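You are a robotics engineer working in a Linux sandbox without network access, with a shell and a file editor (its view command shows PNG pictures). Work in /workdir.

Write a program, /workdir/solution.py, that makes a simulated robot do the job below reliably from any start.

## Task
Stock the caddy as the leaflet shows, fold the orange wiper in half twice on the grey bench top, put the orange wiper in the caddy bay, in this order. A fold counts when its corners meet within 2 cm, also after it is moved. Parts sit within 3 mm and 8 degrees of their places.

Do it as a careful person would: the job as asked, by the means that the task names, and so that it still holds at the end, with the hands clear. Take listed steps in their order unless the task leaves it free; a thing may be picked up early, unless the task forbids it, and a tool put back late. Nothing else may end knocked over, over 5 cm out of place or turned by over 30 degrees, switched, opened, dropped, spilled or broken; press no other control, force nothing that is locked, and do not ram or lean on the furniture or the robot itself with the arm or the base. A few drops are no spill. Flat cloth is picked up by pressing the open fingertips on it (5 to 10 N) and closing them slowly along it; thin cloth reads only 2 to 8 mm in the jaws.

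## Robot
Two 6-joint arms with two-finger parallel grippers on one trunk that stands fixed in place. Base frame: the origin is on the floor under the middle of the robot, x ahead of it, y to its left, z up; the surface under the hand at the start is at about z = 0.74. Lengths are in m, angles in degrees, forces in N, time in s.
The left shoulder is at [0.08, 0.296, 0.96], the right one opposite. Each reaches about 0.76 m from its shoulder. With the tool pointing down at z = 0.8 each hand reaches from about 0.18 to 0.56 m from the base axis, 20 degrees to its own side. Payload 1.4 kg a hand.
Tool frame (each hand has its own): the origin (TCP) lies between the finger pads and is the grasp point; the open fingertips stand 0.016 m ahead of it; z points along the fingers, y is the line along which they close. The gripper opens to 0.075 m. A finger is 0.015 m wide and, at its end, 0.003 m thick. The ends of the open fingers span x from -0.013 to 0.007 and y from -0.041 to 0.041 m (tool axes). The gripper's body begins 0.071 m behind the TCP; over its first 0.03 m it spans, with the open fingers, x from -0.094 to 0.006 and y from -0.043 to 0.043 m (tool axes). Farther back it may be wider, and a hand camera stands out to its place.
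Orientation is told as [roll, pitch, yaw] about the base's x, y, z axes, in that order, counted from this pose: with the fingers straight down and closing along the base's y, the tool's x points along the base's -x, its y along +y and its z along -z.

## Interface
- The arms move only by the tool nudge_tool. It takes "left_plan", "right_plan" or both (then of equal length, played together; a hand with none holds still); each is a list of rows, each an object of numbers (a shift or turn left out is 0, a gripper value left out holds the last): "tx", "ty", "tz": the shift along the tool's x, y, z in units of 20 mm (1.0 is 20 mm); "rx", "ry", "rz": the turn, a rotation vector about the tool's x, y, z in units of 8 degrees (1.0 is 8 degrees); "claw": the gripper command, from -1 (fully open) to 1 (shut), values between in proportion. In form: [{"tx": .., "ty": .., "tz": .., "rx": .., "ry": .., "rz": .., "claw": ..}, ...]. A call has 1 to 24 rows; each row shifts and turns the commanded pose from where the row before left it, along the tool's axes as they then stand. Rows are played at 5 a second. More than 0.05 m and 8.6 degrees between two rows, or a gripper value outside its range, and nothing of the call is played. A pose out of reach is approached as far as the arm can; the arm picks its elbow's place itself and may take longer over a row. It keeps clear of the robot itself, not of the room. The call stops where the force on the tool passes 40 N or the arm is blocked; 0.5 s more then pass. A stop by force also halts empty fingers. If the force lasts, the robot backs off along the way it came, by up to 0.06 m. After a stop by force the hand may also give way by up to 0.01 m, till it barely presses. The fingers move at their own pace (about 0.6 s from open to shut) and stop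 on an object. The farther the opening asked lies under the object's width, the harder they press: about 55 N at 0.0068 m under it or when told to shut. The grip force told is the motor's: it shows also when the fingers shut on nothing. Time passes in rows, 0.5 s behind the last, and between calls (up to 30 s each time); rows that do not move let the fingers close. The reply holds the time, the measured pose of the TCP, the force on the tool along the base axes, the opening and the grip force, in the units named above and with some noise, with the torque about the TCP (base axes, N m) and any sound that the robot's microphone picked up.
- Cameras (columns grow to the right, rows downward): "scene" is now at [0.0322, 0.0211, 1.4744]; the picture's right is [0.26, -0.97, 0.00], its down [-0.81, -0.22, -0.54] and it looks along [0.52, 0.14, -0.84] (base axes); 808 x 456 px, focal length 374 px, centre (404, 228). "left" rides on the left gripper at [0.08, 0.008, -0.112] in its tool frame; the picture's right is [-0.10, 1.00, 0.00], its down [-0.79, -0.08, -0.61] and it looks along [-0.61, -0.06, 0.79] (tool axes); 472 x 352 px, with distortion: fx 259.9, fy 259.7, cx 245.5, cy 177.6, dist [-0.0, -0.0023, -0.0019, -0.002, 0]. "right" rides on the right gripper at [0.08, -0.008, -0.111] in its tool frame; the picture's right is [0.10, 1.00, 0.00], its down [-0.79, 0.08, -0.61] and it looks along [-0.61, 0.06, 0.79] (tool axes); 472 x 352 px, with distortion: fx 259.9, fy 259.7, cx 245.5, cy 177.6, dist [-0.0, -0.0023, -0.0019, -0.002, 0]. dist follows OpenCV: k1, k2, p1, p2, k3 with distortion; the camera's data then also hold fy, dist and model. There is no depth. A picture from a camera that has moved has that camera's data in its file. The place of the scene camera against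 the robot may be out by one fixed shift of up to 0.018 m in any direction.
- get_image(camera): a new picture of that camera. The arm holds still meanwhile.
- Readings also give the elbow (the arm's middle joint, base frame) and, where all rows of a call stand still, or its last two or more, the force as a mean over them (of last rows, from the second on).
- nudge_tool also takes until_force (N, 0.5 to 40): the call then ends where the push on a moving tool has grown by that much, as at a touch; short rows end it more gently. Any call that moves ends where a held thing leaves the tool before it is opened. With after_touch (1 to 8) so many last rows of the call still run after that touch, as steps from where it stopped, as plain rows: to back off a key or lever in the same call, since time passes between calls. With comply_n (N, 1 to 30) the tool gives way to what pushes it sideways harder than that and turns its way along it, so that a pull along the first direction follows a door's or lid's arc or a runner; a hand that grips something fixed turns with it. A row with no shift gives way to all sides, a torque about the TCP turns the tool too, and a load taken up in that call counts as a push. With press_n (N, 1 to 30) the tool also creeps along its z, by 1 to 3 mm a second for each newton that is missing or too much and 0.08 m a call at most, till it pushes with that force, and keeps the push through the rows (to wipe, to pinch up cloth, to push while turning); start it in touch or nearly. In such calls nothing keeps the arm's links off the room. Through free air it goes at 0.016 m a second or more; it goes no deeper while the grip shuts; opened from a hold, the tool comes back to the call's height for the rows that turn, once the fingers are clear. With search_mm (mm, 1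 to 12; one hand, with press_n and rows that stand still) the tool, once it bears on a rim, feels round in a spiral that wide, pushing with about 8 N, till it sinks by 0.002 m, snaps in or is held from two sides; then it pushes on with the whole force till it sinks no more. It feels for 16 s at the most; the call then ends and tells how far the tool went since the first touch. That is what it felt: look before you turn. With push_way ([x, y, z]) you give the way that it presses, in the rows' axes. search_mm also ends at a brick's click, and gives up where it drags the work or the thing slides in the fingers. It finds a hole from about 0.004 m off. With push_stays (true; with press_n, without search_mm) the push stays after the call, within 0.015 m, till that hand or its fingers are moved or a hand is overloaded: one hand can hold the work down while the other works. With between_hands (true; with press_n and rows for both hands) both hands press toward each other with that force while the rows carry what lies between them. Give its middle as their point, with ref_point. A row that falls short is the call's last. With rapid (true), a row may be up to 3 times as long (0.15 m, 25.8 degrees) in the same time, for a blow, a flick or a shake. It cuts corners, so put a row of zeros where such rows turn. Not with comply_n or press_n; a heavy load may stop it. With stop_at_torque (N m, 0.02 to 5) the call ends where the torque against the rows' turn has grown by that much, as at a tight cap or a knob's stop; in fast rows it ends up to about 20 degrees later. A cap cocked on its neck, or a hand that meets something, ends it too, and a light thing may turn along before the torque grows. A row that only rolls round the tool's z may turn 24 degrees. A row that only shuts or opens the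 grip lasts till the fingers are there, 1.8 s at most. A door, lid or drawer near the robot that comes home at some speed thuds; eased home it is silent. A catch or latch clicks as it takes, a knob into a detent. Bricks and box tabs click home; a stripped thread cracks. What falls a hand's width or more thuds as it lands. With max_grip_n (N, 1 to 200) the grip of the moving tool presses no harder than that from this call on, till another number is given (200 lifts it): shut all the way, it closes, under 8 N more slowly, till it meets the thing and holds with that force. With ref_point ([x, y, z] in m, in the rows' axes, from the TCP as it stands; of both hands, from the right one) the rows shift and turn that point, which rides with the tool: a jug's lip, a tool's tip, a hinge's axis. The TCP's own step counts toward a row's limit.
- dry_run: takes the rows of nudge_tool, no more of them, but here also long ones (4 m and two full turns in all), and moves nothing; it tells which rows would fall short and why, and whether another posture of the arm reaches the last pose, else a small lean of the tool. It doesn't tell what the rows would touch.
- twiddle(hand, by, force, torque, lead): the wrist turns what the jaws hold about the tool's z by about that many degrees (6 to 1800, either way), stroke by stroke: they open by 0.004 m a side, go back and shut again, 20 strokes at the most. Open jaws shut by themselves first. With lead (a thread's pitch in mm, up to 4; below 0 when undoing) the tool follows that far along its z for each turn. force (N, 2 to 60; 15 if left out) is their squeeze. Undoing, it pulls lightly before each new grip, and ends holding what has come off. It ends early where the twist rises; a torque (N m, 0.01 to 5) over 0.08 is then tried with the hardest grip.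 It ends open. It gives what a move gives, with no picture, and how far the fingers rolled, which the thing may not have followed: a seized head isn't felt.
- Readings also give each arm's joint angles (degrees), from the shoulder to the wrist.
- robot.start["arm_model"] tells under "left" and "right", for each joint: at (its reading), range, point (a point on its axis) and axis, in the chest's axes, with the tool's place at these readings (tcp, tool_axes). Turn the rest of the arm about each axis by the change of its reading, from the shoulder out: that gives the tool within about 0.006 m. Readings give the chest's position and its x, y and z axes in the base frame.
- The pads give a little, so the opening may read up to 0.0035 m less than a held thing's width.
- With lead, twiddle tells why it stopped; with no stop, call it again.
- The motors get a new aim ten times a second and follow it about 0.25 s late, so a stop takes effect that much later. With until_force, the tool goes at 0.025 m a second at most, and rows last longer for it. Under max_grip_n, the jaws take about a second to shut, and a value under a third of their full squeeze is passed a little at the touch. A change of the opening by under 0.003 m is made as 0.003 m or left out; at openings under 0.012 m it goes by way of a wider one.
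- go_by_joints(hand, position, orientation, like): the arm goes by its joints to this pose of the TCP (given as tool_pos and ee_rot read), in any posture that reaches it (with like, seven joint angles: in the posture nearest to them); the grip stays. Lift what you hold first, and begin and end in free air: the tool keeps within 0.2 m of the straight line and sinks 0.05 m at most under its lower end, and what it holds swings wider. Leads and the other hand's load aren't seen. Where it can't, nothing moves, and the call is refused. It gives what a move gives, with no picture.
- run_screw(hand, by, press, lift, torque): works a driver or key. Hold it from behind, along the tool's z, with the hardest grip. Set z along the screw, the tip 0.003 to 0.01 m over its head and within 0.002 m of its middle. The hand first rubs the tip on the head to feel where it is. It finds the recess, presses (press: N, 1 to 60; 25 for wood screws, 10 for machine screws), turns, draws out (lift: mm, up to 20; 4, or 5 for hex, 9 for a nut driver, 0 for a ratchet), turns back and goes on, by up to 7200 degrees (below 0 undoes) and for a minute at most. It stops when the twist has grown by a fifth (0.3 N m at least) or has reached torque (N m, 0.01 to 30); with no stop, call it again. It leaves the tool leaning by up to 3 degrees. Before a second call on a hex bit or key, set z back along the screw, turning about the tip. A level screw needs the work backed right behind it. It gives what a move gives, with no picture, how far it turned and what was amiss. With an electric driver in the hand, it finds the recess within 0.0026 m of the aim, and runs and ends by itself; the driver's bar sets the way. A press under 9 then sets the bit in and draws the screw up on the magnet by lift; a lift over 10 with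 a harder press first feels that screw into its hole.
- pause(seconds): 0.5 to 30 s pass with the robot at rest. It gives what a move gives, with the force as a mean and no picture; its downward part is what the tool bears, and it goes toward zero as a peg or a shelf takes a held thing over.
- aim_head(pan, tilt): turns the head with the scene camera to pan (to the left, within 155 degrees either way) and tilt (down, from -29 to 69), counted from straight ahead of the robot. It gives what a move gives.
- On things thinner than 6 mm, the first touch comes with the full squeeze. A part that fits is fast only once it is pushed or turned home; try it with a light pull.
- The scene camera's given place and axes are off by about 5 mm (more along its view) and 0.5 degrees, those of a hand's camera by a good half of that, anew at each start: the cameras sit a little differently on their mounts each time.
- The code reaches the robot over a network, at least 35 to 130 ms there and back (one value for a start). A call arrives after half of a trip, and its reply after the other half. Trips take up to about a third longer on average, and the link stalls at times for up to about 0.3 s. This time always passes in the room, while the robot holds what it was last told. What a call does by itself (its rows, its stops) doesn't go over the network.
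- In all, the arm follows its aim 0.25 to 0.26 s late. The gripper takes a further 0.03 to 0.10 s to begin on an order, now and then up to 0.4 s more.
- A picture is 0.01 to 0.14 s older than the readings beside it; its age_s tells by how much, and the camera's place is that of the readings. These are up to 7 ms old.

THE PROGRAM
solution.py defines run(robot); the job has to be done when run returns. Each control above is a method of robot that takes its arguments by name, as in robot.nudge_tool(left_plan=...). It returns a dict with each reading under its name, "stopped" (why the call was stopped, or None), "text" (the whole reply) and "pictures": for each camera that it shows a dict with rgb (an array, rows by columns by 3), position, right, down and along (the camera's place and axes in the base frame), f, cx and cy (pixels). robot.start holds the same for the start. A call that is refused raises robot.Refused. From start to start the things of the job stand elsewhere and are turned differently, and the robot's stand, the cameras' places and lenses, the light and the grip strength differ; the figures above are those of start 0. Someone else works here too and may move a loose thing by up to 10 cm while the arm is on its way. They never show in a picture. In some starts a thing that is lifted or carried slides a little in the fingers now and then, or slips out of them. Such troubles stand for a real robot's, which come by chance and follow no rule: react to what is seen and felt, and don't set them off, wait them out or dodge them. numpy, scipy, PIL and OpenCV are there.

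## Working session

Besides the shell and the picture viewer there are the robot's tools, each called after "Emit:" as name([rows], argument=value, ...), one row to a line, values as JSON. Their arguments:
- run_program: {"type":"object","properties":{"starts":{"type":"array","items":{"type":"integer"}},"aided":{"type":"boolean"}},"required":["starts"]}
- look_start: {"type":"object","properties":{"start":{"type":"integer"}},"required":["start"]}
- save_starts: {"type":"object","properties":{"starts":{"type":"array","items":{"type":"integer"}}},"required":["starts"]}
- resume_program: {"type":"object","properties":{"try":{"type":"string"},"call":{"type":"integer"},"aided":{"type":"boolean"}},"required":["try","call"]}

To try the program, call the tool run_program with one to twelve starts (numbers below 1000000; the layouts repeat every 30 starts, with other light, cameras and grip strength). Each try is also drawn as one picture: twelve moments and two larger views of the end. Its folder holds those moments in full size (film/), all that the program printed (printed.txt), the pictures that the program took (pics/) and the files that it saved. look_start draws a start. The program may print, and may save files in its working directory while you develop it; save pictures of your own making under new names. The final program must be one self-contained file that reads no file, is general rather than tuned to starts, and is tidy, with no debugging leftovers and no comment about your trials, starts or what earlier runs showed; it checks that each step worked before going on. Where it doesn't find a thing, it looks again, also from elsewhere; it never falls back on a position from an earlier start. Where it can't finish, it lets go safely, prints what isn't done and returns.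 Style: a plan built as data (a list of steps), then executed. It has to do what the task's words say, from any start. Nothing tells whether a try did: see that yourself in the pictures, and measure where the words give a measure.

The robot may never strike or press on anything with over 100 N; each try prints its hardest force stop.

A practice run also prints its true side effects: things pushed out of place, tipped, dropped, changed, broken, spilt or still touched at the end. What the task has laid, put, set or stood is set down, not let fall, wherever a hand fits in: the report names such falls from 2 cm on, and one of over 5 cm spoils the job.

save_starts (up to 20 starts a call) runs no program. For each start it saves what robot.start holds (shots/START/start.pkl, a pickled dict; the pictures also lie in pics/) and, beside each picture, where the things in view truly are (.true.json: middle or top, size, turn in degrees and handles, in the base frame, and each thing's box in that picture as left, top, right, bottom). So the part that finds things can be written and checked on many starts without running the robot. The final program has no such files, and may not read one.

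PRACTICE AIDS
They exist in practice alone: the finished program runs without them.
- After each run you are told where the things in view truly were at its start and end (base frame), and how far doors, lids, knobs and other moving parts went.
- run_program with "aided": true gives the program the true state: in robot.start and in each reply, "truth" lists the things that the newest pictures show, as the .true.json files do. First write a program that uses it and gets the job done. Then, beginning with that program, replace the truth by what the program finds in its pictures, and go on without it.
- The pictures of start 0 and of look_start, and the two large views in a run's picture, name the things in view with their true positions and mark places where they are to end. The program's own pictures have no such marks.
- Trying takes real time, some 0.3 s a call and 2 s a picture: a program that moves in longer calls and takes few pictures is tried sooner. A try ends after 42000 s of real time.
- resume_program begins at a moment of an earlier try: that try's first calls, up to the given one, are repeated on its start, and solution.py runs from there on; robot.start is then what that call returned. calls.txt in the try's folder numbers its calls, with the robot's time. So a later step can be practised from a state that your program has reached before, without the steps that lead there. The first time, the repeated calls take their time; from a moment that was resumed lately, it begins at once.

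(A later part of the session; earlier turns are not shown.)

```bash
cd /workdir/dev; cat src/50_stocking.py
```

```text
# ---------------------------------------------------------------- stocking the caddy

PART_GRIP = 20.0
VARIANT = 0
# Where a part's axis crosses the pads, in the tool's frame: well inside, near the rear corner, near the front corner.
PAD_POINTS = np.array([(-0.003, 0, 0.004), (0.001, 0, 0.011), (-0.006, 0, 0.012)])
TOOL_Y = np.array([0.0, 1.0, 0.0])
TAKING_GAP, LEAVING_GAP, OVER, CLEAR, DETOUR = 0.012, 0.008, 0.031, 0.105, 25.0


@dataclass
class Way:
    """How the hand comes to a part's place: how the part lies in the tool's frame and where the tool's y points.

    The hand comes straight down from a height, and to that height from above and behind.
    It stops short where the fingers would meet the floor.
    """

    held: Part
    across: np.ndarray = None
    height: float = OVER
    short: float = 0.0
    cost: float = np.inf

    def pose(self, place, rise=0.0):
        return shifted(place.frame(self.across) @ np.linalg.inv(self.held.frame(TOOL_Y)), (self.short + rise) * UP)

    def clear_of(self, place):
        pose = self.pose(place)
        return shifted(pose, backing(pose[:3, :3]))


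def backing(axes):
    """The shift from a part's place to above all parts, so far back that the hand's camera shows the place."""
    lean = np.degrees(np.arccos(np.clip(-axes[..., 2:, 2], -1, 1)))
    return CLEAR * UP - unit(axes[..., 2] * [1, 1, 0]) * 0.003 * np.clip(lean - 20, 0, 45)


def width_held(held):
    """The part's width where its axis passes nearest to the pads' middle."""
    height = (PAD_POINTS[0] - held.foot) @ held.axis
    return 2 * held.kind.radius_at(min(height - 0.006, held.kind.length - 0.001))


def grips_for(kind, plain=False):
    """The ways in which a part may lie in the tool's frame, and what each costs."""
    height = np.clip(kind.shoulder - 0.007, 0.037, 0.058)
    spots = [(height, PAD_POINTS[0], 0), (height, PAD_POINTS[1], 5), (height, PAD_POINTS[2], 5)]
    if kind.radii[-2] > 0.007 and kind.length > kind.shoulder:
        spots.append((kind.length - 0.002, PAD_POINTS[2], 15))
    grips = [(Part(kind, point - height * axis, axis), cost + (angle / 40) ** 2)
             for height, point, cost in spots[:1 if plain else None] for angle in range(-140, 141, 5)
             for axis in [-np.array([np.sin(np.radians(angle)), 0, np.cos(np.radians(angle))])]]
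    return [held for held, _ in grips], np.array([cost for _, cost in grips])


def strain(arm, points, axes):
    """A cost that grows toward the ends of an arm's reach and has no bound beyond them."""
    spare, angle = arm.leeway(points, axes)
    costs = sum(weight * np.maximum(1 - left / wanted, 0) ** 2 for weight, left, wanted in ((8, spare, 0.04), (20, spare, 0.015), (20, angle, 10)))
    return np.where((spare > 0.003) & (angle > 1), costs, np.inf)


def ways_to(room, place, grips, play):
    """For each grip the cheapest way to a place, with the jaws open by a play."""
    kind, arm = place.kind, room.arms[PART_HAND]
    across = level(np.arange(0, 360, 6)) @ place.frame()[:3, :3].T
    poses = place.frame(across) @ np.linalg.inv([held.frame(TOOL_Y) for held in grips])[:, None]
    points, axes = poses[..., :3, 3], poses[..., :3, :3]
    sunk = room.floor(place.middle) - (points + tip_in(axes))[..., 2] + 0.04 * np.abs(axes[..., 2, 1])
    grip, spin = np.nonzero((axes[..., 2, 2] < -0.15) & (sunk < (0.012 if room.held else 0.0005)) & (strain(arm, points, axes) < np.inf))
    sunk = np.maximum(sunk[grip, spin], 0)
    points, axes, widths = points[grip, spin] + sunk[:, None] * UP, axes[grip, spin], np.array([width_held(held) for held in grips])[grip]
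    near = replace(room, parts={each: part for each, part in room.parts.items() if each != kind and np.linalg.norm(part.foot - place.foot) < 0.25})
    load = place.foot + np.linspace(kind.radius, kind.length - 0.006, 4)[:, None] * place.axis

    def cost_at(shifts, loaded=True):
        gaps = np.zeros(len(points))
        for width in np.unique(widths.round(4)):
            some = widths.round(4) == width
            middles, radii = arm_balls(PART_HAND, (points + shifts)[some], axes[some], width + play)
            gaps[some] = near.clearance((middles, radii + 0.004 * (radii > 0.0075)))
        if loaded:
            gaps = np.minimum(gaps, near.distance(load + (shifts + 0 * points)[:, None]).min(1) - kind.radius)
        return crowding(gaps, 0.007) + 1000 * np.maximum(-gaps, 0) + strain(arm, points + shifts, axes)

    back, ways = backing(axes), [Way(held) for held in grips]
    rising = [np.maximum(cost_at((2 * OVER * UP + back) / 3), cost_at((OVER * UP + 2 * back) / 3)), 2 + np.maximum(cost_at(0.06 * UP), cost_at(0.09 * UP))]
    costs = ((solve_arm(PART_HAND, points, axes)[0][:, 5] / 70) ** 4 + 2000 * sunk + np.maximum(cost_at(0, False), cost_at(OVER * UP))
             + 0.5 * np.maximum(cost_at(back), np.min(rising, 0)))
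    for k, (cost, steep) in enumerate(zip(costs, np.argmin(rising, 0))):
        if cost < min(ways[grip[k]].cost, 140):
            ways[grip[k]] = Way(grips[grip[k]], across[spin[k]], (OVER, 0.09)[steep], sunk[k], cost)
    return ways


def costs_to(room, place, grips):
    return np.array([way.cost for way in ways_to(room, place, grips, LEAVING_GAP if place.seated else TAKING_GAP)])


def spare_places(room, kind, lying):
    """Free places for a part at several distances from the arm, standing and, if asked, lying."""
    points = Chart((room.front + 0.05, room.caddy[1, 3] - 0.05), (0.6, room.wall - 0.08), 0.01).points(0.0).reshape(-1, 3)
    points[:, 2] = room.floor(points)
    free = room.distance(points + 0.015 * UP, but=kind)
    reach, places = np.linalg.norm((points - arm_root(PART_HAND))[:, :2], axis=1), []
    for wanted in (0.3, 0.38, 0.46, 0.54):
        best = (np.minimum(free, 0.09) - np.abs(reach - wanted)).argmax()
        if free[best] > 0.035:
            places.append(Part(kind, points[best]))
        if lying and free[best] > 0.055 and wanted < 0.5:
            outward = heading_of(points[best] - arm_root(PART_HAND))
            places += [Part(kind, points[best] + kind.radius * UP - axis * kind.length / 2, axis) for axis in level(outward + np.arange(0, 360, 90))]
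    return places


def plan_leg(room, kind):
    """The way to take a part, unless it is held, and where to put it: into its socket, or down for a better grip."""
    seat, part = kind.seat(room.caddy), room.parts.get(kind)
    for plain in (True, False):
        grips, own = ([room.held], 0) if room.held else grips_for(kind, plain)
        takes = [Way(room.held, cost=0.0)] if room.held else ways_to(room, part, grips, TAKING_GAP)
        costs = own + np.array([way.cost for way in takes])
        totals = costs + costs_to(room, seat, grips)
        dbg('direct', kind.name, plain, round(costs.min(), 1), round(totals.min(), 1))  #dbg
        if totals.min() < (150 if room.held else 45 if plain else 70):
            return takes[totals.argmin()], seat, totals.min()
    if np.isinf(costs.min()):
        return None, None, np.inf
    lying = room.held.axis[2] > -0.5 if room.held else part.tilt > 45
    places, (every, dear) = [seat] + spare_places(room, kind, lying), grips_for(kind)
    table = np.array([costs_to(room, place, every) for place in places])
    legs, to_go = DETOUR + (table[:, None] + table + dear).min(-1), np.r_[0, [np.inf] * (len(places) - 1)]
    for _ in range(2):
        to_go = np.minimum(to_go, (legs + to_go).min(1))
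    totals = costs + (np.array([costs_to(room, place, grips) for place in places]) if room.held else table) + to_go[:, None]
    place, grip = np.unravel_index(totals.argmin(), totals.shape)
    dbg('detour', kind.name, places[place].foot, places[place].axis, round(totals.min(), 1))  #dbg
    return takes[grip], places[place], totals.min()


def sight_held(view, held, knocked=False):
    """How the held part lies in the tool's frame, by the hand's picture.

    It may have slid downward in the jaws and, if it was knocked, turned between them.
    """
    hidden, maps, part = cover(view), paints_of(view), held.moved(view.tool)
    across, pivot = view.tool[:3, 1], (PAD_POINTS[0] - held.foot) @ held.axis
    shifts = np.outer(np.arange(-0.012, 0.025, 0.002), -UP)
    axes = Rotation.from_rotvec(np.outer(np.arange(-32, 33, 4) if knocked else [0], across), degrees=True).apply(part.axis)
    fits = []
    for start in (part, best_match(maps, part, shifts, axes, hidden, pivot)[0]):
        def prior(each):
            shift = each.foot - start.foot + pivot * (each.axis - start.axis)
            return np.r_[shift / [0.0012, 0.0012, 0.005], shift @ across / 0.001, (each.axis - start.axis) / (0.05 if knocked else 0.015)]

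        fitted, share = fit_part(view, start, hidden, prior)
        fits.append((share + match_part(maps, part.kind, fitted.foot[None], fitted.axis, hidden)[0] + 0.05 * (start is part), share, fitted))
    _, share, fitted = max(fits, key=lambda fit: fit[0])
    dbg_part('held', view, None, fitted, fits[0][0], fits[1][0], share, 1e3 * fitted.apart(part))  #dbg
    return fitted.moved(np.linalg.inv(view.tool)) if share > 0.5 else held


def sight_seat(view, room, search=0):
    """The held part's socket by the rings that the hand's picture shows; the room follows a caddy that has moved."""
    kind, hidden = room.held.kind, cover(view, [room.held.moved(view.tool), *room.parts.values()])
    sighting = sight_deck(view, room.caddy, 0, hidden) or search and sight_deck(view, room.caddy, search, hidden)
    dbg('deck', view.n, sighting and (sighting.marks, np.round(1e3 * (carry(sighting.caddy, kind.socket) - carry(room.caddy, kind.socket)), 1)))  #dbg
    if not sighting or sighting.marks < 60:
        if search and (~hidden(carry(room.caddy, ring_samples(32)[0]))).mean() > 0.6:
            raise Trouble("the caddy is not where it was")
        return kind.seat(room.caddy)
    seat = kind.seat(sighting.caddy)
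    if seat.apart(kind.seat(room.caddy)) > 0.005:
        room.shift_caddy(caddy_pose(*sighting.caddy[:2, 3], heading_of(sighting.caddy[:3, 0])))
    return seat


def go(rig, *poses, **options):
    """Take the parts' hand through poses."""
    stopped = rig.move({PART_HAND: poses}, **options)
    if stopped:
        raise Trouble(f"a move was cut short ({stopped})")


def set_jaws(rig, opening, **options):
    rig.shift({PART_HAND: np.zeros(3)}, jaws={PART_HAND: opening}, rest=2, **options)


def resight(rig, room, part, within):
    """A part as the hand's camera shows it now, if it shows its place."""
    view = rig.look(PART_HAND)
    seen = sight_part(view, room, part, within, LIKELY) if shows(view, room, part) else part
    if seen is None:
        del room.parts[part.kind]
        raise Trouble(f"the {part.kind.name} is not where it should be")
    return seen


def pick_up(rig, room, part, way):
    """Come down on a part, sighted on the way, take it and lift it clear."""
    arm, kind, width = rig.arms[PART_HAND], part.kind, width_held(way.held)
    travel(rig, room, {PART_HAND: way.clear_of(part)}, BENCH_Z + 0.14, jaws={PART_HAND: width + TAKING_GAP}, rest=1)
    part = resight(rig, room, part, 0.008)
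    go(rig, way.pose(part, way.height), way.pose(part, OVER), step=0.025, rest=1)
    part = resight(rig, room, part, 0.005)
    go(rig, way.pose(part, OVER - 0.008), way.pose(part), step=0.012)
    rig.settle({PART_HAND: way.pose(part)}, within=0.003, tries=1)
    held, room.last_hold = part.moved(np.linalg.inv(arm.pose)), part.foot
    set_jaws(rig, SHUT, max_grip_n=PART_GRIP)
    dbg('grip', kind.name, round(width, 4), arm.opening, np.round(1e3 * (held.foot - way.held.foot), 1))  #dbg
    del room.parts[kind]
    if not -0.0045 < arm.opening - width < 0.002:
        set_jaws(rig, width + TAKING_GAP)
        raise Trouble(f"the fingers missed the {kind.name}")
    room.held = Part(kind, held.foot * [1, 0, 1], unit(held.axis * [1, 0, 1]))
    go(rig, way.pose(part, OVER), way.pose(part, way.height), way.clear_of(part), step=0.03)


def way_with_held(room, place):
    way = ways_to(room, place, [room.held], LEAVING_GAP if place.seated else TAKING_GAP)[0]
    if way.across is None:
        raise Trouble(f"the {place.kind.name} cannot be put down as it is held")
    return way


def sink(rig, room, way, seat):
    """Lower the held part from over its socket into it; tells whether it got to the bottom."""
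    def rise():
        return room.held.moved(rig.arms[PART_HAND].pose).foot[2] - seat.foot[2]

    go(rig, way.pose(seat, OVER - 0.004), way.pose(seat, DECK_Z - BAY_Z + 0.003), step=0.004)
    dbg_sink('over', rig, room, seat)  #dbg
    if VARIANT == 0:
        go(rig, way.pose(seat, DECK_Z - BAY_Z + 0.001), way.pose(seat, 0.01), step=0.004)
        dbg_sink('in', rig, room, seat)  #dbg
    if rise() > 0.015:
        rig.seek(PART_HAND)
        dbg_sink('sought', rig, room, seat)  #dbg
    if 0.002 < rise() < 0.015:
        go(rig, way.pose(seat, -0.002), step=0.006)
        dbg_sink('down', rig, room, seat)  #dbg
    return rise() < 0.007


def put_down(rig, room, place):
    """Lower the held part to a place, sighting it and its socket on the way; let go and see that it is there."""
    kind = place.kind
    travel(rig, room, {PART_HAND: way_with_held(room, place).clear_of(place)}, BENCH_Z + 0.14, rest=1)
    view = rig.look(PART_HAND)
    room.held, room.last_hold = sight_held(view, room.held), place.foot
    place = sight_seat(view, room, search=30) if place.seated else place
    way = way_with_held(room, place)
    go(rig, way.pose(place, way.height), way.pose(place, OVER), step=0.025, rest=1)
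    for attempt in range(3):
        view = rig.look(PART_HAND)
        way.held = room.held = sight_held(view, room.held, knocked=attempt > 0)
        if not place.seated:
            go(rig, way.pose(place, -0.001), step=0.008)
            break
        place = sight_seat(view, room)
        if sink(rig, room, way, place):
            break
        go(rig, way.pose(place, OVER + 0.01), way.pose(place, OVER), step=0.01, rest=1)
    else:
        raise Trouble(f"the {kind.name} does not go into its socket")
    set_jaws(rig, width_held(room.held) + (LEAVING_GAP if place.seated else TAKING_GAP))
    room.held, room.parts[kind] = None, replace(place, sure=True)
    go(rig, *(way.pose(place, rise) for rise in (0.01, 0.02, OVER, way.height)), way.clear_of(place), step=0.03, rest=1)
    seen = resight(rig, room, room.parts[kind], 0.003 if place.seated else 0.012)
    if not place.seated:
        room.parts[kind] = seen


def stock(kind, rig, room):
    """Bring a part into its socket, by way of other places where one grip does not do."""
    for _ in range(4):
        if kind not in room.parts and not room.held:
            raise Trouble(f"the {kind.name} is not found")
        way, place, cost = plan_leg(room, kind)
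        if np.isinf(cost):
            raise Trouble(f"the hand finds no way with the {kind.name}")
        if not room.held:
            pick_up(rig, room, room.parts[kind], way)
        put_down(rig, room, place)
        if place.seated:
            return


def is_seated(kind, room):
    return kind in room.parts and room.parts[kind].seated


def regain_parts(rig, room):
    """After trouble: rise straight up and find everything anew."""
    arm = rig.arms[PART_HAND]
    room.held = room.held if arm.opening > 0.008 else None
    if arm.point[2] < BENCH_Z + 0.12:
        rig.move({PART_HAND: [shifted(arm.pose, 0.04 * UP), shifted(arm.pose, backing(arm.pose[:3, :3]))]}, step=0.02)
    survey_room(rig, room)
```

```bash
cd /workdir/dev; cat src/00_head.py src/10_arm.py
```

```text
"""Stock the press care caddy, fold the orange wiper twice and lay it in the caddy's bay.

Lengths are in metres and angles in degrees unless a name says otherwise. A pose is a
4 x 4 matrix in the base frame. The arms' readings are some degrees off, so the program
first fits their errors to pictures of the caddy's deck and then works in corrected poses.
"""

from contextlib import suppress
from dataclasses import dataclass, field, replace
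from functools import cached_property, lru_cache, partial
from itertools import permutations, product, repeat

import cv2
import numpy as np
from scipy import ndimage
from scipy.optimize import least_squares
from scipy.spatial.distance import cdist
from scipy.spatial.transform import Rotation

BENCH_Z = 0.74
UP = np.array([0.0, 0.0, 1.0])


class Trouble(Exception):
    """A step could not be done."""


# ---------------------------------------------------------------- poses


def pose_of(point, axes=np.eye(3)):
    pose = np.eye(4)
    pose[:3, :3], pose[:3, 3] = axes, point
    return pose


def small_motion(six):
    """The pose given by a shift and a rotation vector in radians."""
    return pose_of(six[:3], Rotation.from_rotvec(six[3:6]).as_matrix())


def turn_about_z(angle):
    return small_motion([0, 0, 0, 0, 0, np.radians(angle)])


def six_of(pose):
    return np.r_[pose[:3, 3], Rotation.from_matrix(pose[:3, :3]).as_rotvec()]


def between(start, end):
    """The end pose as seen from the start pose."""
    return np.linalg.solve(start, end)


def carry(pose, points):
    return np.asarray(points) @ pose[:3, :3].T + pose[:3, 3]


def shifted(pose, by):
    return pose_of(pose[:3, 3] + by, pose[:3, :3])


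def blend(start, end, share):
    turn = Rotation.from_matrix(start[:3, :3].T @ end[:3, :3]).as_rotvec()
    axes = start[:3, :3] @ Rotation.from_rotvec(turn * share).as_matrix()
    return pose_of(start[:3, 3] + share * (end[:3, 3] - start[:3, 3]), axes)


def gap(start, end):
    """Distance and angle between two poses."""
    six = six_of(between(start, end))
    return np.linalg.norm(six[:3]), np.degrees(np.linalg.norm(six[3:]))


def unit(vector):
    vector = np.asarray(vector, float)
    return vector / np.maximum(np.linalg.norm(vector, axis=-1, keepdims=True), 1e-12)


def level(heading):
    """The level unit vector with this heading."""
    angle = np.radians(heading)
    return np.stack([np.cos(angle), np.sin(angle), 0 * angle], -1)


def heading_of(vector):
    return np.degrees(np.arctan2(vector[..., 1], vector[..., 0]))


def wrapped(angle):
    return (angle + 180) % 360 - 180


def at_height(point, z):
    return np.array([point[0], point[1], z])


def tool_axes(heading, lean, roll=0.0):
    """Axes of a tool whose fingers lean from straight down toward a heading."""
    angles = np.stack(np.broadcast_arrays(roll, -np.asarray(lean), heading), -1)
    return Rotation.from_euler("xyz", angles, degrees=True).as_matrix() * [-1, 1, -1]


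def tool_pose(point, heading, lean, roll=0.0):
    return pose_of(point, tool_axes(heading, lean, roll))


# ---------------------------------------------------------------- the arms

SIDE = {"left": 1.0, "right": -1.0}
SHOULDER_OUT, UPPER_ARM, FOREARM, WRIST, HAND, TCP_ASIDE = 0.02, 0.264, 0.2522, 0.074, 0.1666, 0.044
FOREARM_BEND = np.radians(13.76)
JOINT_RANGE = np.array([[-148, 173], [-88, 118], [2, 175], [-88, 88], [2, 178], [-118, 118]], float)
PLAY = 0.16
# For each joint: the angle that its friction makes it trail by, and its stiffness in N m per radian.
FRICTION = np.array([0.22, 0.68, 0.52, 0.25, 0.24, 0.28])
STIFFNESS = np.array([80.0, 80.0, 80.0, 11.0, 11.0, 10.0])
FULL_OPENING = 0.075
SEEK = dict(press_n=6, search_mm=7)
FINGER_END = np.array([0.0, 0.0, 0.016])
CAMERA_PLACE = np.array([0.08, 0.0, -0.112])
# A finger from its tip up: z, the x of its sloping edge, its thickness.
FINGER_SHAPE = [(0.014, -0.010, 0.003), (0.005, -0.018, 0.004), (-0.005, -0.027, 0.005), (-0.015, -0.036, 0.007),
                (-0.027, -0.047, 0.012), (-0.040, -0.060, 0.017), (-0.057, -0.090, 0.023)]


def arm_root(hand):
    return np.array([0.06, 0.3 * SIDE[hand], 0.96])


def solve_arm(hand, points, axes):
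    """Joint angles for tool points and axes, and the length that the arm has to spare."""
    side = SIDE[hand]
    tool_x, tool_z = axes[..., :, 0], axes[..., :, 2]
    wrist = points - TCP_ASIDE * tool_x - HAND * tool_z - arm_root(hand)
    swing = heading_of(wrist)
    out, across = level(swing), level(swing + 90)
    pitch = np.arctan2((tool_z * out).sum(-1), tool_z[..., 2] + 0 * swing) % (2 * np.pi)
    far = (wrist * out).sum(-1) - WRIST * np.sin(pitch) - SHOULDER_OUT
    high = wrist[..., 2] - WRIST * np.cos(pitch)
    span = np.hypot(far, high)
    bend = np.arccos(np.clip((span**2 - UPPER_ARM**2 - FOREARM**2) / (2 * UPPER_ARM * FOREARM), -1, 1))
    shoulder = np.arctan2(far, high) - np.arctan2(FOREARM * np.sin(bend), UPPER_ARM + FOREARM * np.cos(bend))
    elbow = bend + FOREARM_BEND
    rest_x = np.cos(pitch)[..., None] * out - np.sin(pitch)[..., None] * UP
    twist = np.arctan2((np.cross(rest_x, tool_x) * tool_z).sum(-1), (rest_x * tool_x).sum(-1))
    sideways = np.pi / 2 + side * np.arcsin(np.clip((tool_z * across).sum(-1), -1, 1))
    angles = [-side * np.radians(swing), shoulder, elbow, pitch - shoulder - elbow, sideways, -side * twist]
    return np.degrees(np.stack(angles, -1)), UPPER_ARM + FOREARM - span


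def joints_at(hand, pose):
    return solve_arm(hand, pose[:3, 3], pose[:3, :3])[0]


def arm_points(hand, angles):
    """The shoulder, the elbow and the two wrist points at these joint angles."""
    out = level(-SIDE[hand] * angles[..., :1])
    pitches = np.cumsum(np.radians(angles[..., 1:4]), -1) - [0, FOREARM_BEND, 0]
    links = (np.sin(pitches)[..., None] * out + np.cos(pitches)[..., None] * UP) * [[UPPER_ARM], [FOREARM], [WRIST]]
    return np.cumsum(np.concatenate([arm_root(hand) + SHOULDER_OUT * out, links], -2), -2)


def pose_at(hand, angles):
    side = SIDE[hand]
    points = arm_points(hand, angles)
    sideways, twist = np.radians(angles[4:])
    along, across = unit(points[3] - points[2]), level(90 - side * angles[0])
    tool_z = np.sin(sideways) * along - side * np.cos(sideways) * across
    rest_x = np.cross(across, along)
    tool_x = np.cos(twist) * rest_x - side * np.sin(twist) * np.cross(tool_z, rest_x)
    axes = np.stack([tool_x, np.cross(tool_z, tool_x), tool_z], 1)
    return pose_of(points[3] + HAND * tool_z + TCP_ASIDE * tool_x, axes)


def hand_balls(hand, opening):
    """Balls that fill the hand, in the tool's frame: rows of x, y, z and radius."""
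    balls = []
    for z, far_x, thick in FINGER_SHAPE:
        for x in np.linspace(0.007 - thick / 2, far_x + thick / 2, 2 + int((0.007 - far_x) / 0.014)):
            balls += [(x, side * (opening + thick) / 2, z, thick / 2) for side in (-1, 1)]
    balls += [(x, y, -0.076, 0.014) for x in (-0.082, -0.044, -0.006) for y in (-0.034, -0.011, 0.011, 0.034)]
    balls += [(-TCP_ASIDE, 0, z, 0.032) for z in (-0.11, -0.14, -0.17)]
    balls += [(x, 0.004 * SIDE[hand], -0.118, 0.008) for x in (0.005, 0.025, 0.045, 0.06)]
    return np.array(balls + [(0.084, 0.008 * SIDE[hand], -0.117, 0.019)])


def lowest_of(pose):
    """The height of the open hand's lowest point."""
    balls = hand_balls("left", FULL_OPENING)
    return (carry(pose, balls[:, :3])[:, 2] - balls[:, 3]).min()


def reading_error(hand, read, errors, slack=0.0):
    """The motion that takes a pose as read to the real one.

    errors holds six joint offsets and the small motion by which the arm's root is off; slack is
    where the first joint stands in its play. The other joints sag under the arm's weight.
    """
    angles = joints_at(hand, read)
    points = arm_points(hand, angles)
    out = (points - points[0]) @ level(-SIDE[hand] * angles[0])
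    sag = [slack, 0.45 * out[1:].sum(), 0, 3.8 * (out[3] - out[2]), -0.2 * np.tanh((angles[4] - 90) / 15), 0]
    root = pose_of(arm_root(hand))
    real = root @ small_motion(errors[6:]) @ between(root, pose_at(hand, angles + errors[:6] + sag))
    return real @ np.linalg.inv(pose_at(hand, angles))


def give_under(hand, angles, force):
    """By how much the joints give way when the fingertips press with a force."""
    tips = [carry(pose_at(hand, angles + turn), FINGER_END) for turn in np.r_[np.zeros((1, 6)), 0.01 * np.eye(6)]]
    return np.degrees((tips[1:] - tips[0]) @ force / np.radians(0.01) / STIFFNESS)


@dataclass
class Arm:
    """What is known of one arm: its readings, its fitted errors and how it is commanded.

    The command lies beyond the aimed joint angles by lag, which overcomes the joints' friction.
    """

    hand: str
    errors: np.ndarray = field(default_factory=lambda: np.zeros(12))
    camera_error: np.ndarray = field(default_factory=lambda: np.eye(4))
    lag: np.ndarray = field(default_factory=lambda: np.zeros(6))
    aim: np.ndarray = None
    command: np.ndarray = None
    read: np.ndarray = None
    angles: np.ndarray = None
    force: np.ndarray = None
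    opening: float = FULL_OPENING
    slack: float = 0.0

    def take(self, reply, way=()):
        """Take over the readings after the arm has come along a way of joint angles."""
        roll, pitch, yaw = reply[f"{self.hand}_ee_rot"]
        self.read = tool_pose(reply[f"{self.hand}_tool_pos"], yaw, -pitch, roll)
        angles = joints_at(self.hand, self.read)
        if self.angles is not None:
            between_ends = [each[0] for each in way if abs(each[0] - angles[0]) > 0.5]
            for change in np.diff([self.angles[0], *between_ends, angles[0]]):
                self.slack = np.clip(self.slack - change, -PLAY, PLAY)
        self.angles = angles
        self.force = np.array(reply.get(f"{self.hand}_mean force", reply[f"{self.hand}_contact_force"]))
        self.opening = reply[f"{self.hand}_opening"]

    def rebase(self, lag):
        """Reckon the command anew from the readings."""
        self.aim, self.lag = self.angles, lag
        self.command = pose_at(self.hand, self.angles + lag)

    def steps(self, poses, forces):
        """For each pose as read: the aim, the lag and the command that presses with a force."""
        aim, lag = self.aim, self.lag
        for pose, force in zip(poses, forces):
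            before, aim = aim, joints_at(self.hand, pose)
            lag = np.clip(lag + 10 * (aim - before), np.minimum(lag, -FRICTION), np.maximum(lag, FRICTION))
            give = 0 if force is None else give_under(self.hand, aim, force)
            yield aim, lag, pose_at(self.hand, aim + lag + give)

    def error_at(self, read):
        return reading_error(self.hand, read, self.errors, self.slack)

    def as_read(self, real):
        read = real
        for _ in range(3):
            read = np.linalg.solve(self.error_at(read), real)
        return read

    def leeway(self, points, axes):
        """The length and the least joint angle that the arm has to spare at real tool points and axes."""
        root = pose_of(arm_root(self.hand))
        back = root @ np.linalg.inv(root @ small_motion(self.errors[6:]))
        angles, spare = solve_arm(self.hand, carry(back, points), back[:3, :3] @ axes)
        lowest, highest = JOINT_RANGE[:, 0] + np.maximum(self.errors[:6], 0), JOINT_RANGE[:, 1] + np.minimum(self.errors[:6], 0)
        return spare, np.minimum(angles - lowest, highest - angles).min(-1)

    def reaches(self, points, axes, spare=0.012, angle=4.0):
        length_left, angle_left = self.leeway(points, axes)
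        return (length_left > spare) & (angle_left > angle)

    @property
    def pose(self):
        return self.error_at(self.read) @ self.read

    @property
    def point(self):
        return self.pose[:3, 3]

    @property
    def balls(self):
        return balls_at(self.hand, self.pose, self.opening)


def claw_for(opening):
    return float(np.clip(1 - 2 * opening / FULL_OPENING, -1, 1))


def row_between(start, end):
    six = six_of(between(start, end))
    values = np.r_[six[:3] / 0.02, np.degrees(six[3:]) / 8]
    return dict(zip(("tx", "ty", "tz", "rx", "ry", "rz"), values.tolist()))


def spread(starts, goals, step, turn):
    """Equally many evenly spaced poses for several hands, from their starts to their goals."""
    gaps = np.array([gap(start, goal) for start, goal in zip(starts, goals)])
    count = max(1, int(np.ceil((gaps / [step, turn]).max() - 1e-6)))
    return [[blend(start, goal, (k + 1) / count) for k in range(count)] for start, goal in zip(starts, goals)]


class Rig:
    """The robot, moved and read in corrected poses."""

    def __init__(self, robot):
        self.robot = robot
        self.arms = {hand: Arm(hand) for hand in SIDE}
        self.scene_error = np.eye(4)
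        self.take(robot.start)
        for arm in self.arms.values():
            arm.rebase(arm.lag)

    def take(self, reply, ways=None):
        for hand, arm in self.arms.items():
            arm.take(reply, (ways or {}).get(hand, ()))
        return reply

    def play(self, ways, openings=None, forces=None, rest=0, **options):
        """Take hands through equally many poses as read; tells why it stopped, if it did.

        openings and forces hold, for some of the hands, one value for each pose.
        """
        openings, forces = openings or {}, forces or {}
        steps = {hand: list(self.arms[hand].steps(way, forces.get(hand, [None] * len(way)))) for hand, way in ways.items()}
        plans, lasts = {hand: [] for hand in ways}, [self.arms[hand].command for hand in ways]
        for index, commands in enumerate(zip(*([command for _, _, command in each] for each in steps.values()))):
            for hand, last, poses in zip(ways, lasts, spread(lasts, commands, 0.049, 8.5)):
                jaws = {"claw": claw_for(openings[hand][index])} if hand in openings else {}
                plans[hand] += [{**row_between(*pair), **jaws} for pair in zip([last] + poses, poses)]
            lasts = commands
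        before = {hand: self.arms[hand].angles for hand in ways}
        total = len(next(iter(plans.values()))) + rest
        for part in np.array_split(np.arange(total), -(-total // 24)):
            rows = {f"{hand}_plan": [(plan + [{}] * rest)[k] for k in part] for hand, plan in plans.items()}
            reply = self.robot.nudge_tool(**rows, **options)
            stopped = reply["stopped"] or ("out of reach" if "out of reach" in reply["text"] else None)
            if stopped:
                break
        self.take(reply, {hand: [aim for aim, _, _ in each] for hand, each in steps.items() if not stopped})
        for hand, each in steps.items():
            arm = self.arms[hand]
            arm.aim, arm.lag, arm.command = each[-1]
            dbg_move(self, hand, reply, options)  #dbg
            if stopped:
                arm.rebase(np.zeros(6))
            elif hand not in forces:
                moved = (np.abs(arm.angles - before[hand]) > 0.1) & (np.abs(arm.lag) >= FRICTION)
                lag = np.clip(joints_at(hand, arm.command) - arm.angles, -1.6 * FRICTION, 1.6 * FRICTION)
                arm.rebase(lag + 0.25 * moved * (np.sign(arm.lag) * FRICTION - lag))
        return stopped

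    def glide(self, ways, step=0.038, jaws=None, **options):
        """Take hands through equally many poses as read, in steps of a length; jaws tells their openings."""
        fine = {hand: [pose_at(hand, self.arms[hand].aim)] for hand in ways}
        for goals in zip(*ways.values()):
            for hand, poses in zip(ways, spread([each[-1] for each in fine.values()], goals, step, min(7.0, 400 * step))):
                fine[hand] += poses
        openings = {hand: [opening] * len(fine[hand]) for hand, opening in (jaws or {}).items()}
        return self.play({hand: poses[1:] for hand, poses in fine.items()}, openings, **options)

    def move(self, ways, **options):
        return self.glide({hand: [self.arms[hand].as_read(pose) for pose in way] for hand, way in ways.items()},
                          **options)

    def shift(self, shifts, **options):
        return self.move({hand: [shifted(self.arms[hand].pose, by)] for hand, by in shifts.items()}, **options)

    def settle(self, poses, within=0.001, tries=3, **options):
        """Move hands to poses, and again where they have come to rest beside them."""
        for _ in range(tries):
            off = {hand: [pose] for hand, pose in poses.items()
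                   if (np.array(gap(self.arms[hand].pose, pose)) > (within, 0.7)).any()}
            if off:
                halves = {hand: [blend(self.arms[hand].pose, way[0], 0.6)] + way for hand, way in off.items()}
                self.move(halves, **options)

    def press(self, ways, forces, openings=None, **options):
        """Take hands through poses in touch with something, one row each, while they press with forces."""
        return self.play({hand: [self.arms[hand].as_read(pose) for pose in way] for hand, way in ways.items()},
                         openings, forces, **options)

    def seek(self, hand):
        """Press down and feel round until what a hand holds has sunk into a hole."""
        arm = self.arms[hand]
        reply = self.take(self.robot.nudge_tool(**{f"{hand}_plan": [{}] * 2}, push_way=(-arm.read[2, :3]).tolist(), **SEEK))
        dbg_move(self, hand, reply, SEEK)  #dbg
        arm.rebase(np.zeros(6))

    def swing(self, goals, **options):
        """Take hands to poses by turning their joints evenly, never sinking below both ends."""
        ways = {}
        for hand, goal in goals.items():
            arm = self.arms[hand]
            last = arm.as_read(goal)
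            way = [pose_at(hand, arm.aim + share * (joints_at(hand, last) - arm.aim)) for share in (0.25, 0.5, 0.75)]
            floor = min(lowest_of(arm.read), lowest_of(last))
            ways[hand] = [shifted(pose, UP * max(0, floor - lowest_of(pose))) for pose in way] + [last]
        return self.glide(ways, **options)

    def look(self, camera):
        view = View(self.robot.get_image(camera=camera)["pictures"][camera])
        if camera == "scene":
            view.pose = view.given @ self.scene_error
        else:
            arm = self.arms[camera]
            view.read, view.slack, view.tool, view.opening = arm.read, arm.slack, arm.pose, arm.opening
            view.pose = arm.error_at(arm.read) @ view.given @ arm.camera_error
        view.arms_in_view = [arm.balls for hand, arm in self.arms.items() if hand != camera]
        dbg_view(self, camera, view)  #dbg
        return view

    def look_round(self):
        return [self.look(camera) for camera in ("scene", *SIDE)]
```

```bash
cd /workdir/dev; cat src/40_room.py src/45_survey.py
```

```text
# ---------------------------------------------------------------- keeping clear

# Balls along an arm: shares of shoulder, elbow and the two wrist points, and the radius.
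ARM_BALLS = np.array([(0, 1 - s, s, 0, 0.045) for s in np.linspace(0, 1.06, 6)] + [(0, 0, 0.3, 0.7, 0.042)])
WRIST_MOTOR = 0.055, 0.03
TRUNK = (-0.3, -0.44, 0.825), (0.166, 0.44, 0.94)
# The leaflet's frame stands in the middle of its lower edge and leans back with it.
LEAFLET_LEAN, LEAFLET_BOX = 35.0, ((0, -0.215, -0.02), (0.3, 0.215, 0.33))
TWEAKS = np.array(list(product(range(-70, 71, 10), range(-70, 71, 10), (-30, 0, 30))), float)


def other(hand):
    return "left" if hand == "right" else "right"


def box_distance(points, low, high):
    outside = np.maximum(np.subtract(low, points), points - high)
    return np.linalg.norm(np.maximum(outside, 0), axis=-1) + np.minimum(outside.max(-1), 0)


def arm_balls(hand, points, axes, opening):
    """Middles and radii of balls that fill hand and arm at these tool points and axes."""
    balls = hand_balls(hand, opening)
    joints = arm_points(hand, solve_arm(hand, points, axes)[0])
    root, _, first, second = np.moveaxis(joints, -2, 0)
    motor = second + WRIST_MOTOR[0] * unit(np.cross(second - first, np.cross(UP, root - arm_root(hand))))
    middles = [points[..., None, :] + balls[:, :3] @ np.swapaxes(axes, -1, -2), ARM_BALLS[:, :4] @ joints, motor[..., None, :]]
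    return np.concatenate(middles, -2), np.r_[balls[:, 3], ARM_BALLS[:, 4], WRIST_MOTOR[1]]


def balls_at(hand, pose, opening=0.04):
    return arm_balls(hand, pose[:3, 3], pose[:3, :3], opening)


def balls_apart(balls, others):
    """The least gap between an arm in many postures and the other one, with the berth that the robot keeps."""
    (middles, radii), (other_middles, other_radii) = balls, others
    berth = np.select([radii > 0.04, radii > 0.025], [0.02, 0.008])
    gaps = (cdist(middles.reshape(-1, 3), other_middles) - other_radii - berth).min(1)
    return (gaps.reshape(middles.shape[:-1]) - radii - berth).min(-1)


@dataclass
class Room:
    """The arms, and what stands on and around the bench."""

    arms: dict
    caddy: np.ndarray
    front: float
    wall: float
    leaflet: np.ndarray
    parts: dict = field(default_factory=dict)
    held: Part = None
    last_hold: np.ndarray = field(default_factory=lambda: at_height(arm_root(PART_HAND) + 0.15 * level(0), BENCH_Z))
    goes: list = field(default_factory=list)

    def shift_caddy(self, caddy):
        self.caddy = caddy
        self.parts |= {kind: replace(part, foot=kind.seat(caddy).foot) for kind, part in self.parts.items() if part.seated}

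    def floor(self, points):
        """The height of what lies under points: the bench, the bay's floor or the rest of the caddy."""
        local = carry(np.linalg.inv(self.caddy), points)[..., :2]
        in_bay, on_caddy = (np.abs(local - BAY_MIDDLE[:2]) < BAY_HALF).all(-1), (np.abs(local) < CADDY_HALF).all(-1)
        return np.select([in_bay, on_caddy], [BAY_Z, DECK_Z], BENCH_Z)

    def distance(self, points, but=None):
        """How far points are from everything other than the bench top."""
        local = carry(np.linalg.inv(self.caddy), points)
        outer = box_distance(local, np.r_[-CADDY_HALF, 0], np.r_[CADDY_HALF, RIM_Z])
        bay = box_distance(local - BAY_MIDDLE, (-BAY_HALF, -BAY_HALF, 0), (BAY_HALF, BAY_HALF, 2))
        gaps = [np.maximum(outer, -bay), self.wall - points[..., 1], box_distance(points, *TRUNK),
                box_distance(carry(np.linalg.inv(self.leaflet), points), *LEAFLET_BOX)]
        return np.min(gaps + [part.distance(points) for kind, part in self.parts.items() if kind != but], 0)

    def clearance(self, balls, but=None):
        """The least gap that balls leave; the fingers' small ones may come down to the bench."""
        middles, radii = balls
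        above = np.where(radii > 0.0075, middles[..., 2] - BENCH_Z, np.inf)
        return (np.minimum(self.distance(middles, but), above) - radii).min(-1)


def crowding(gaps, wanted):
    """A cost that is nothing at the wanted gap and steep toward no gap."""
    return 30 * (np.maximum(wanted - gaps, 0) / wanted) ** 2 + 300 * (gaps < 0.15 * wanted)


def plan_track(room, hand, wishes, others, opening, free_end, berth, stiffness):
    """Poses that keep the wished fingertip places, turned as little as reach and clearance need.

    The first wish is where the hand is; others lists the other arm's balls at each wish.
    stiffness tells how much a turn about each of the base's axes counts.
    """
    arm, balls = room.arms[hand], [balls_at(hand, wish, opening) for wish in wishes[1:]]
    if (all(arm.reaches(wish[:3, 3], wish[:3, :3]) for wish in wishes[1:])
            and min(map(room.clearance, balls)) > 0.02 + berth and min(map(balls_apart, balls, others[1:])) > 0.035 + 2 * berth):
        return wishes[1:]
    turns = Rotation.from_rotvec(TWEAKS, degrees=True).as_matrix()
    changes = cdist(TWEAKS, TWEAKS, "sqeuclidean") / 20**2
    sizes = TWEAKS**2 @ stiffness / 35**2
    total, layers = np.where(sizes > 0, np.inf, 0), []
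    for wish, beside in zip(wishes[1:], others[1:]):
        axes = turns @ wish[:3, :3]
        points = tip_of(wish) - tip_in(axes)
        fits = arm.reaches(points, axes)
        costs = sizes + 2000 + 5000 * np.maximum(0.012 - arm.leeway(points, axes)[0], 0)
        if fits.any():
            balls = arm_balls(hand, points[fits], axes[fits], opening)
            costs[fits] = (sizes[fits] + crowding(room.clearance(balls), 0.02 + berth)
                           + crowding(balls_apart(balls, beside) - 0.01, 0.025 + 2 * berth))
        through = total[:, None] + changes
        layers.append((through.argmin(0), points, axes))
        total = through.min(0) + costs
    choice, track = total.argmin() if free_end else sizes.argmin(), []
    dbg('track', hand, len(wishes), round(total[choice], 1))  #dbg
    for before, points, axes in reversed(layers):
        track.insert(0, pose_of(points[choice], axes[choice]))
        choice = before[choice]
    return track


def plan_tracks(rig, room, wishes, jaws, *how):
    """Tracks for one hand or both through equally many wished poses."""
    count = len(next(iter(wishes.values())))
    tracks = {hand: [arm.pose] + list(wishes.get(hand, [arm.pose] * count)) for hand, arm in rig.arms.items()}
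    for hand in wishes:
        beside = [balls_at(other(hand), pose) for pose in tracks[other(hand)]]
        widest = max(rig.arms[hand].opening, jaws.get(hand, 0))
        tracks[hand][1:] = plan_track(room, hand, tracks[hand], beside, widest, *how)
    balls = {hand: [balls_at(hand, pose, rig.arms[hand].opening) for pose in track] for hand, track in tracks.items()}
    for gaps in [list(map(balls_apart, *balls.values()))] + [list(map(room.clearance, balls[hand])) for hand in wishes]:
        if min(gaps) < min(gaps[0] - 0.003, 0.0):
            dbg('gaps', np.round(gaps, 3))  #dbg
            raise Trouble("there is no free way for the arms")
    return {hand: tracks[hand][1:] for hand in wishes}


def follow(rig, room, wishes, free_end=True, stiffness=(1, 1, 1), **options):
    """Take hands through wished poses; where the robot refuses a posture, go on with a wider berth."""
    for berth in (0.0, 0.015, 0.03):
        tracks = plan_tracks(rig, room, wishes, options.get("jaws", {}), free_end, berth, stiffness)
        stopped = rig.move(tracks, **options)
        if stopped != "out of reach":
            break
        done = np.argmin(sum(cdist([tip_of(pose) for pose in way], [tip_of(rig.arms[hand].pose)])
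                             for hand, way in wishes.items()))
        wishes = {hand: way[done:] for hand, way in wishes.items()}
    if stopped or max(gap(rig.arms[hand].pose, track[-1])[0] for hand, track in tracks.items()) > 0.045:
        raise Trouble(f"a move was cut short ({stopped or 'out of reach'})")


def heading_for(hand, pose):
    """The tool's heading if it were stood upright, counted from the way that its arm points."""
    x, z = pose[:3, 0], pose[:3, 2]
    radial = heading_of(pose[:3, 3] - arm_root(hand))
    return radial + wrapped(heading_of(-x - x[2] / (1 - z[2]) * (z - UP)) - radial)


def turning(hand, start, end, share):
    """Axes part of the way between two poses, going round by the side that the wrist allows."""
    first, last = heading_for(hand, start), heading_for(hand, end)
    untwisted = blend(start @ turn_about_z(first), end @ turn_about_z(last), share)
    return (untwisted @ turn_about_z(-first - share * (last - first)))[:3, :3]


def tip_in(axes):
    """The point between the fingertips' rear edges, at the height of their lowest point, from the TCP."""
    return axes @ (FINGER_END + [0.007, 0, 0]) - UP * 0.015 * np.maximum(axes[..., 2:, 0], 0)


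def tip_of(pose):
    return pose[:3, 3] + tip_in(pose[:3, :3])


def at_tip(tip, axes):
    return pose_of(tip - tip_in(axes), axes)


def arch(hand, start, end, height, count=8):
    """Wished poses that rise to a height, cross over and come down."""
    first, last = tip_of(start), tip_of(end)
    tops = [at_height(tip, max(tip[2], height)) for tip in (first, last)]
    shares = np.linspace(0, 1, count - 1)
    return [at_tip(tops[0] + share * (tops[1] - tops[0]), turning(hand, start, end, share)) for share in shares] + [end]


def travel(rig, room, goals, height=BENCH_Z + 0.13, **options):
    """Take hands to poses: over an arch of a height, or directly where they are close by."""
    gaps = np.array([gap(rig.arms[hand].pose, goal) for hand, goal in goals.items()])
    close_by = (gaps < (0.06, 50)).all()
    ways = {hand: arch(hand, rig.arms[hand].pose, goal, 0 if close_by else height, 3 if close_by else 8) for hand, goal in goals.items()}
    follow(rig, room, ways, free_end=False, **options)


# ---------------------------------------------------------------- surveying the bench

PART_HAND = "left"
PART_CHART = Chart((0.14, -0.45), (0.90, 0.62), 0.002)
CLOSE_BY, GOOD_MATCH = 0.40, 0.42
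# The merit of a sighting that will do for a part that is known to be there, and for one that may be.
LIKELY, CERTAIN = 0.62, 0.85


def bench_edge(view, starts, way):
    """How far the bench reaches along a way from a row of points, up to its dark trim or to what hides it."""
    steps = np.arange(0, 0.45, 0.002)
    light = np.median(view.sample(view.project(starts[:, None] + steps[:, None] * way), brightness(view.rgb)[..., 0]), 0)
    return steps[np.r_[light[:-3] - light[3:] > 0.25, True].argmax() + 2]


def find_leaflet(view, caddy):
    """The pose of the pale board that leans back behind the caddy."""
    edge = [(0, y, 0) for y in np.linspace(-0.19, 0.19, 16)] + [(0, y, z) for y in (-0.21, 0.21) for z in np.linspace(0.015, 0.07, 5)]
    outward = np.array([(0, 0, -0.007)] * 16 + [(0, -0.008, 0)] * 5 + [(0, 0.008, 0)] * 5)
    places = (Chart((0.15, -0.25), (0.40, 0.2), 0.006).points(BENCH_Z) + caddy[:3, 3]).reshape(-1, 1, 3)
    light, best = brightness(view.smooth)[..., 0], (-np.inf, None)
    for heading in range(-24, 25, 3):
        axes = Rotation.from_euler("yz", [LEAFLET_LEAN, heading], degrees=True).as_matrix()
        inner, outer = (view.sample(view.project(places + (edge + side * outward) @ axes.T), light) for side in (-1, 1))
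        scores = (np.clip(inner - outer, -0.1, 0.3) + np.clip(inner - brightness(bench_colour(view)), -0.3, 0.2)).mean(1)
        best = max(best, (scores.max(), pose_of(places[scores.argmax(), 0], axes)), key=lambda each: each[0])
    return best[1]


def find_room(view, arms):
    """The caddy, the bench's front edge, the wall beside it and the leaflet, from a scene picture."""
    caddy = find_caddy(view)
    if caddy is None:
        raise Trouble("the caddy is not seen")
    x, y = caddy[:2, 3]
    beside = Chart((x - 0.1, y + 0.2), (x + 0.3, y + 0.2), 0.01).points(BENCH_Z)[:, 0]
    before = Chart((x - 0.1, y - 0.4), (x - 0.1, y + 0.3), 0.01).points(BENCH_Z)[0]
    return Room(arms, caddy, x - 0.095 - bench_edge(view, before, level(180)), y + 0.204 + bench_edge(view, beside, level(90)), find_leaflet(view, caddy))


def open_places(view, room):
    """The chart's points on whatever a part could rest on, and which of them the view is good for."""
    places = PART_CHART.points(0.0)
    places[..., 2] = room.floor(places)
    eye, local = (carry(np.linalg.inv(room.leaflet), each) for each in (view.eye, places))
    on_board = eye + (local - eye) * (eye[0] / np.minimum(eye[0] - local[..., :1], -1e-6))
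    behind = (local[..., 0] > -0.005) & (box_distance(on_board, *LEAFLET_BOX) < 0.005)
    near = view.tool is None or np.linalg.norm(places - view.eye, axis=-1) < CLOSE_BY
    return places, (places[..., 0] > room.front - 0.025) & (places[..., 1] < room.wall) & ~behind & near


def likely_parts(maps, kind, places, allowed, lying, hidden):
    """The few places where a kind fits a view best, standing or lying."""
    pivot = 0.3 * kind.heights[2]
    pivots = places + UP * (kind.radius if lying else pivot)
    painted = maps.view.sample(maps.view.project(pivots), maps[kind.paint]) > 0.3
    cells = np.argwhere(allowed & ndimage.binary_dilation(painted, iterations=3))
    cells = cells[::1 + len(cells) // (3000 if lying else 20000)]
    if not len(cells):
        return []
    axes, pivots = level(np.arange(0, 360, 15)) if lying else [UP], pivots[tuple(cells.T)]
    scores = np.array([match_part(maps, kind, pivots - pivot * axis, axis, hidden) for axis in axes])
    parts = []
    while len(parts) < 4 and scores.max() > 0.2:
        turn, best = np.unravel_index(scores.argmax(), scores.shape)
        parts.append(Part(kind, pivots[best] - pivot * axes[turn], axes[turn]))
        scores[:, np.linalg.norm(pivots - pivots[best], axis=1) < 0.012] = 0
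    return parts


def find_parts(view, room, kinds):
    """Those of the kinds that a view shows; what fits best is taken first and is not taken for anything else."""
    maps, (places, allowed) = paints_of(view), open_places(view, room)
    found = {kind: part for kind, part in room.parts.items() if kind not in kinds}
    for lying in (False, True):
        hidden = cover(view, found.values())
        options = [part for kind in kinds if kind not in found for part in likely_parts(maps, kind, places, allowed, lying, hidden)]
        while options:
            scores = [match_part(maps, part.kind, part.foot[None], part.axis, hidden)[0] for part in options]
            best = options[np.argmax(scores)]
            dbg('find', view.n, lying, best.kind.name, best.foot, round(max(scores), 2))  #dbg
            if max(scores) < GOOD_MATCH:
                break
            found[best.kind] = best
            hidden = cover(view, found.values(), grow=1)
            options = [part for part in options if part.kind != best.kind and best.distance(part.middle) > 0]
    return {kind: found[kind] for kind in kinds if kind in found}


def hidden_for(view, room, part):
    """A test for a part's points that a view does not show: behind nearer parts or fingers, or within the deck."""
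    ahead = [other for other in room.parts.values() if other.kind != part.kind
             and np.linalg.norm(other.foot - view.eye) < np.linalg.norm(part.foot - view.eye)]
    covered = cover(view, ahead)

    def hidden(points):
        below = np.maximum(DECK_Z + 0.001 - points[..., 2:], 0) / (view.eye[2] - points[..., 2:])
        return covered(points) | ((below[..., 0] > 0) & (room.floor(points + below * (view.eye - points)) == DECK_Z))

    return hidden


def shows(view, room, part):
    """Whether enough of a part's place is in a hand's picture to tell if the part is there."""
    return np.linalg.norm(part.foot - view.eye) < CLOSE_BY and hidden_for(view, room, part)(part_outline(part, view)[0]).mean() < 0.45


def sight_part(view, room, part, within, least):
    """A resting part as a hand's picture shows it near its place; None if its merit is under the least."""
    hidden, upright = hidden_for(view, room, part), part.tilt < 45
    shifts = Chart((-within,) * 2, (within,) * 2, 0.001 if upright else 0.002).points(0).reshape(-1, 3)
    axes = [UP] if upright else level(heading_of(part.axis) + np.arange(-20, 21, 5))
    rough, score = best_match(paints_of(view), part, shifts, axes, hidden, part.kind.length / 3)
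    height = BAY_Z if part.seated else room.floor(rough.middle) + (0 if upright else part.kind.radius)
    slack = np.radians(3 if part.seated or not upright else 0.3)

    def prior(each):
        return np.r_[(each.foot[2] - height) / 0.0008, (each.axis[:2] if upright else each.axis[2:]) / slack,
                     (each.middle - part.middle)[:2] / (within / 2.5)]

    seen, share = max((fit_part(view, start, hidden, prior) for start in (part, rough)), key=lambda fit: fit[1] - 0.01 * np.sum(prior(fit[0]) ** 2))
    dbg_part('sight', view, room, seen, score, share)  #dbg
    return replace(seen, sure=True) if score > 0.05 and share + 0.3 * score > least else None


def in_sight(pose, points):
    """Which points a hand's camera sees from close by and clear of the fingers."""
    local = carry(np.linalg.inv(pose), points) - CAMERA_PLACE
    slope, aside = (local[:, :2] / np.maximum(local[:, 2:], 1e-3)).T
    return (np.abs(slope + 0.38) < 0.22) & (np.abs(aside) < 0.6) & (np.linalg.norm(local, axis=1) < CLOSE_BY - 0.03)


def look_at(rig, room, targets, eyes):
    """A slanting picture from close by of the first target and of as many others as may be, from a new place; or None."""
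    def merit(pose):
        eye = carry(pose, CAMERA_PLACE)
        return (in_sight(pose, targets).sum() - gap(rig.arms[PART_HAND].pose, pose)[1] / 40 - 25 * max(unit(eye - targets[0])[2] - 0.82, 0)
                - 5 * sum(np.linalg.norm(eye - earlier) < 0.07 for earlier in eyes))

    pose = max(viewpoints(room, PART_HAND, targets[0]), default=None, key=merit)
    if pose is not None:
        travel(rig, room, {PART_HAND: pose}, height=BENCH_Z + 0.16, rest=1)
        eyes.append(carry(pose, CAMERA_PLACE))
        return rig.look(PART_HAND)


def missing_kinds(room):
    return [kind for kind in KINDS if kind not in room.parts and not (room.held and room.held.kind == kind)]


def inspect_parts(rig, room):
    """Look from close by at the parts that are not sure, and forget those that do not show."""
    eyes, failures = [], []
    while unsure := sorted((part for part in room.parts.values() if not part.sure), key=lambda part: part.foot[0]):
        view = look_at(rig, room, np.array([part.middle for part in unsure]), eyes)
        for part in unsure if view else ():
            if shows(view, room, part) and (seen := sight_part(view, room, part, 0.016, CERTAIN)):
                room.parts[part.kind] = seen
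        if not room.parts[unsure[0].kind].sure:
            failures.append(unsure[0].kind)
            if failures.count(unsure[0].kind) == 3:
                del room.parts[unsure[0].kind]


def search_bench(rig, room):
    """Go over the bench with the hand's camera as long as parts are missing."""
    unseen = Chart((room.front + 0.04, -0.15), (room.caddy[0, 3] + 0.3, room.wall - 0.06), 0.07).points(BENCH_Z).reshape(-1, 3)
    unseen = unseen[np.argsort(np.linalg.norm(unseen - room.last_hold, axis=1))]
    while missing_kinds(room) and len(unseen):
        view, unseen = look_at(rig, room, unseen, []), unseen[1:]
        if view:
            unseen = unseen[~in_sight(view.tool, unseen)]
            for kind, part in find_parts(view, room, missing_kinds(room)).items():
                if shows(view, room, part) and (seen := sight_part(view, room, part, 0.004, CERTAIN - 0.07)):
                    room.parts[kind] = replace(seen, sure=False)
            inspect_parts(rig, room)


def survey_room(rig, room):
    """Look over the whole bench anew and find every part; those that sit in the caddy go with it."""
    park(rig, room)
    view = rig.look("scene")
    seen = find_room(view, rig.arms)
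    room.leaflet = seen.leaflet
    if (np.array(gap(room.caddy, seen.caddy)) > (0.006, 1.5)).any():
        room.shift_caddy(seen.caddy)
    shifts = Chart((-0.008,) * 2, (0.008,) * 2, 0.002).points(0).reshape(-1, 3)
    for part in room.parts.values():
        part.sure = part.seated or best_match(paints_of(view), part, shifts, [part.axis], hidden_for(view, room, part))[1] > GOOD_MATCH
    inspect_parts(rig, room)
    room.parts |= find_parts(view, room, missing_kinds(room))
    inspect_parts(rig, room)
    search_bench(rig, room)
```

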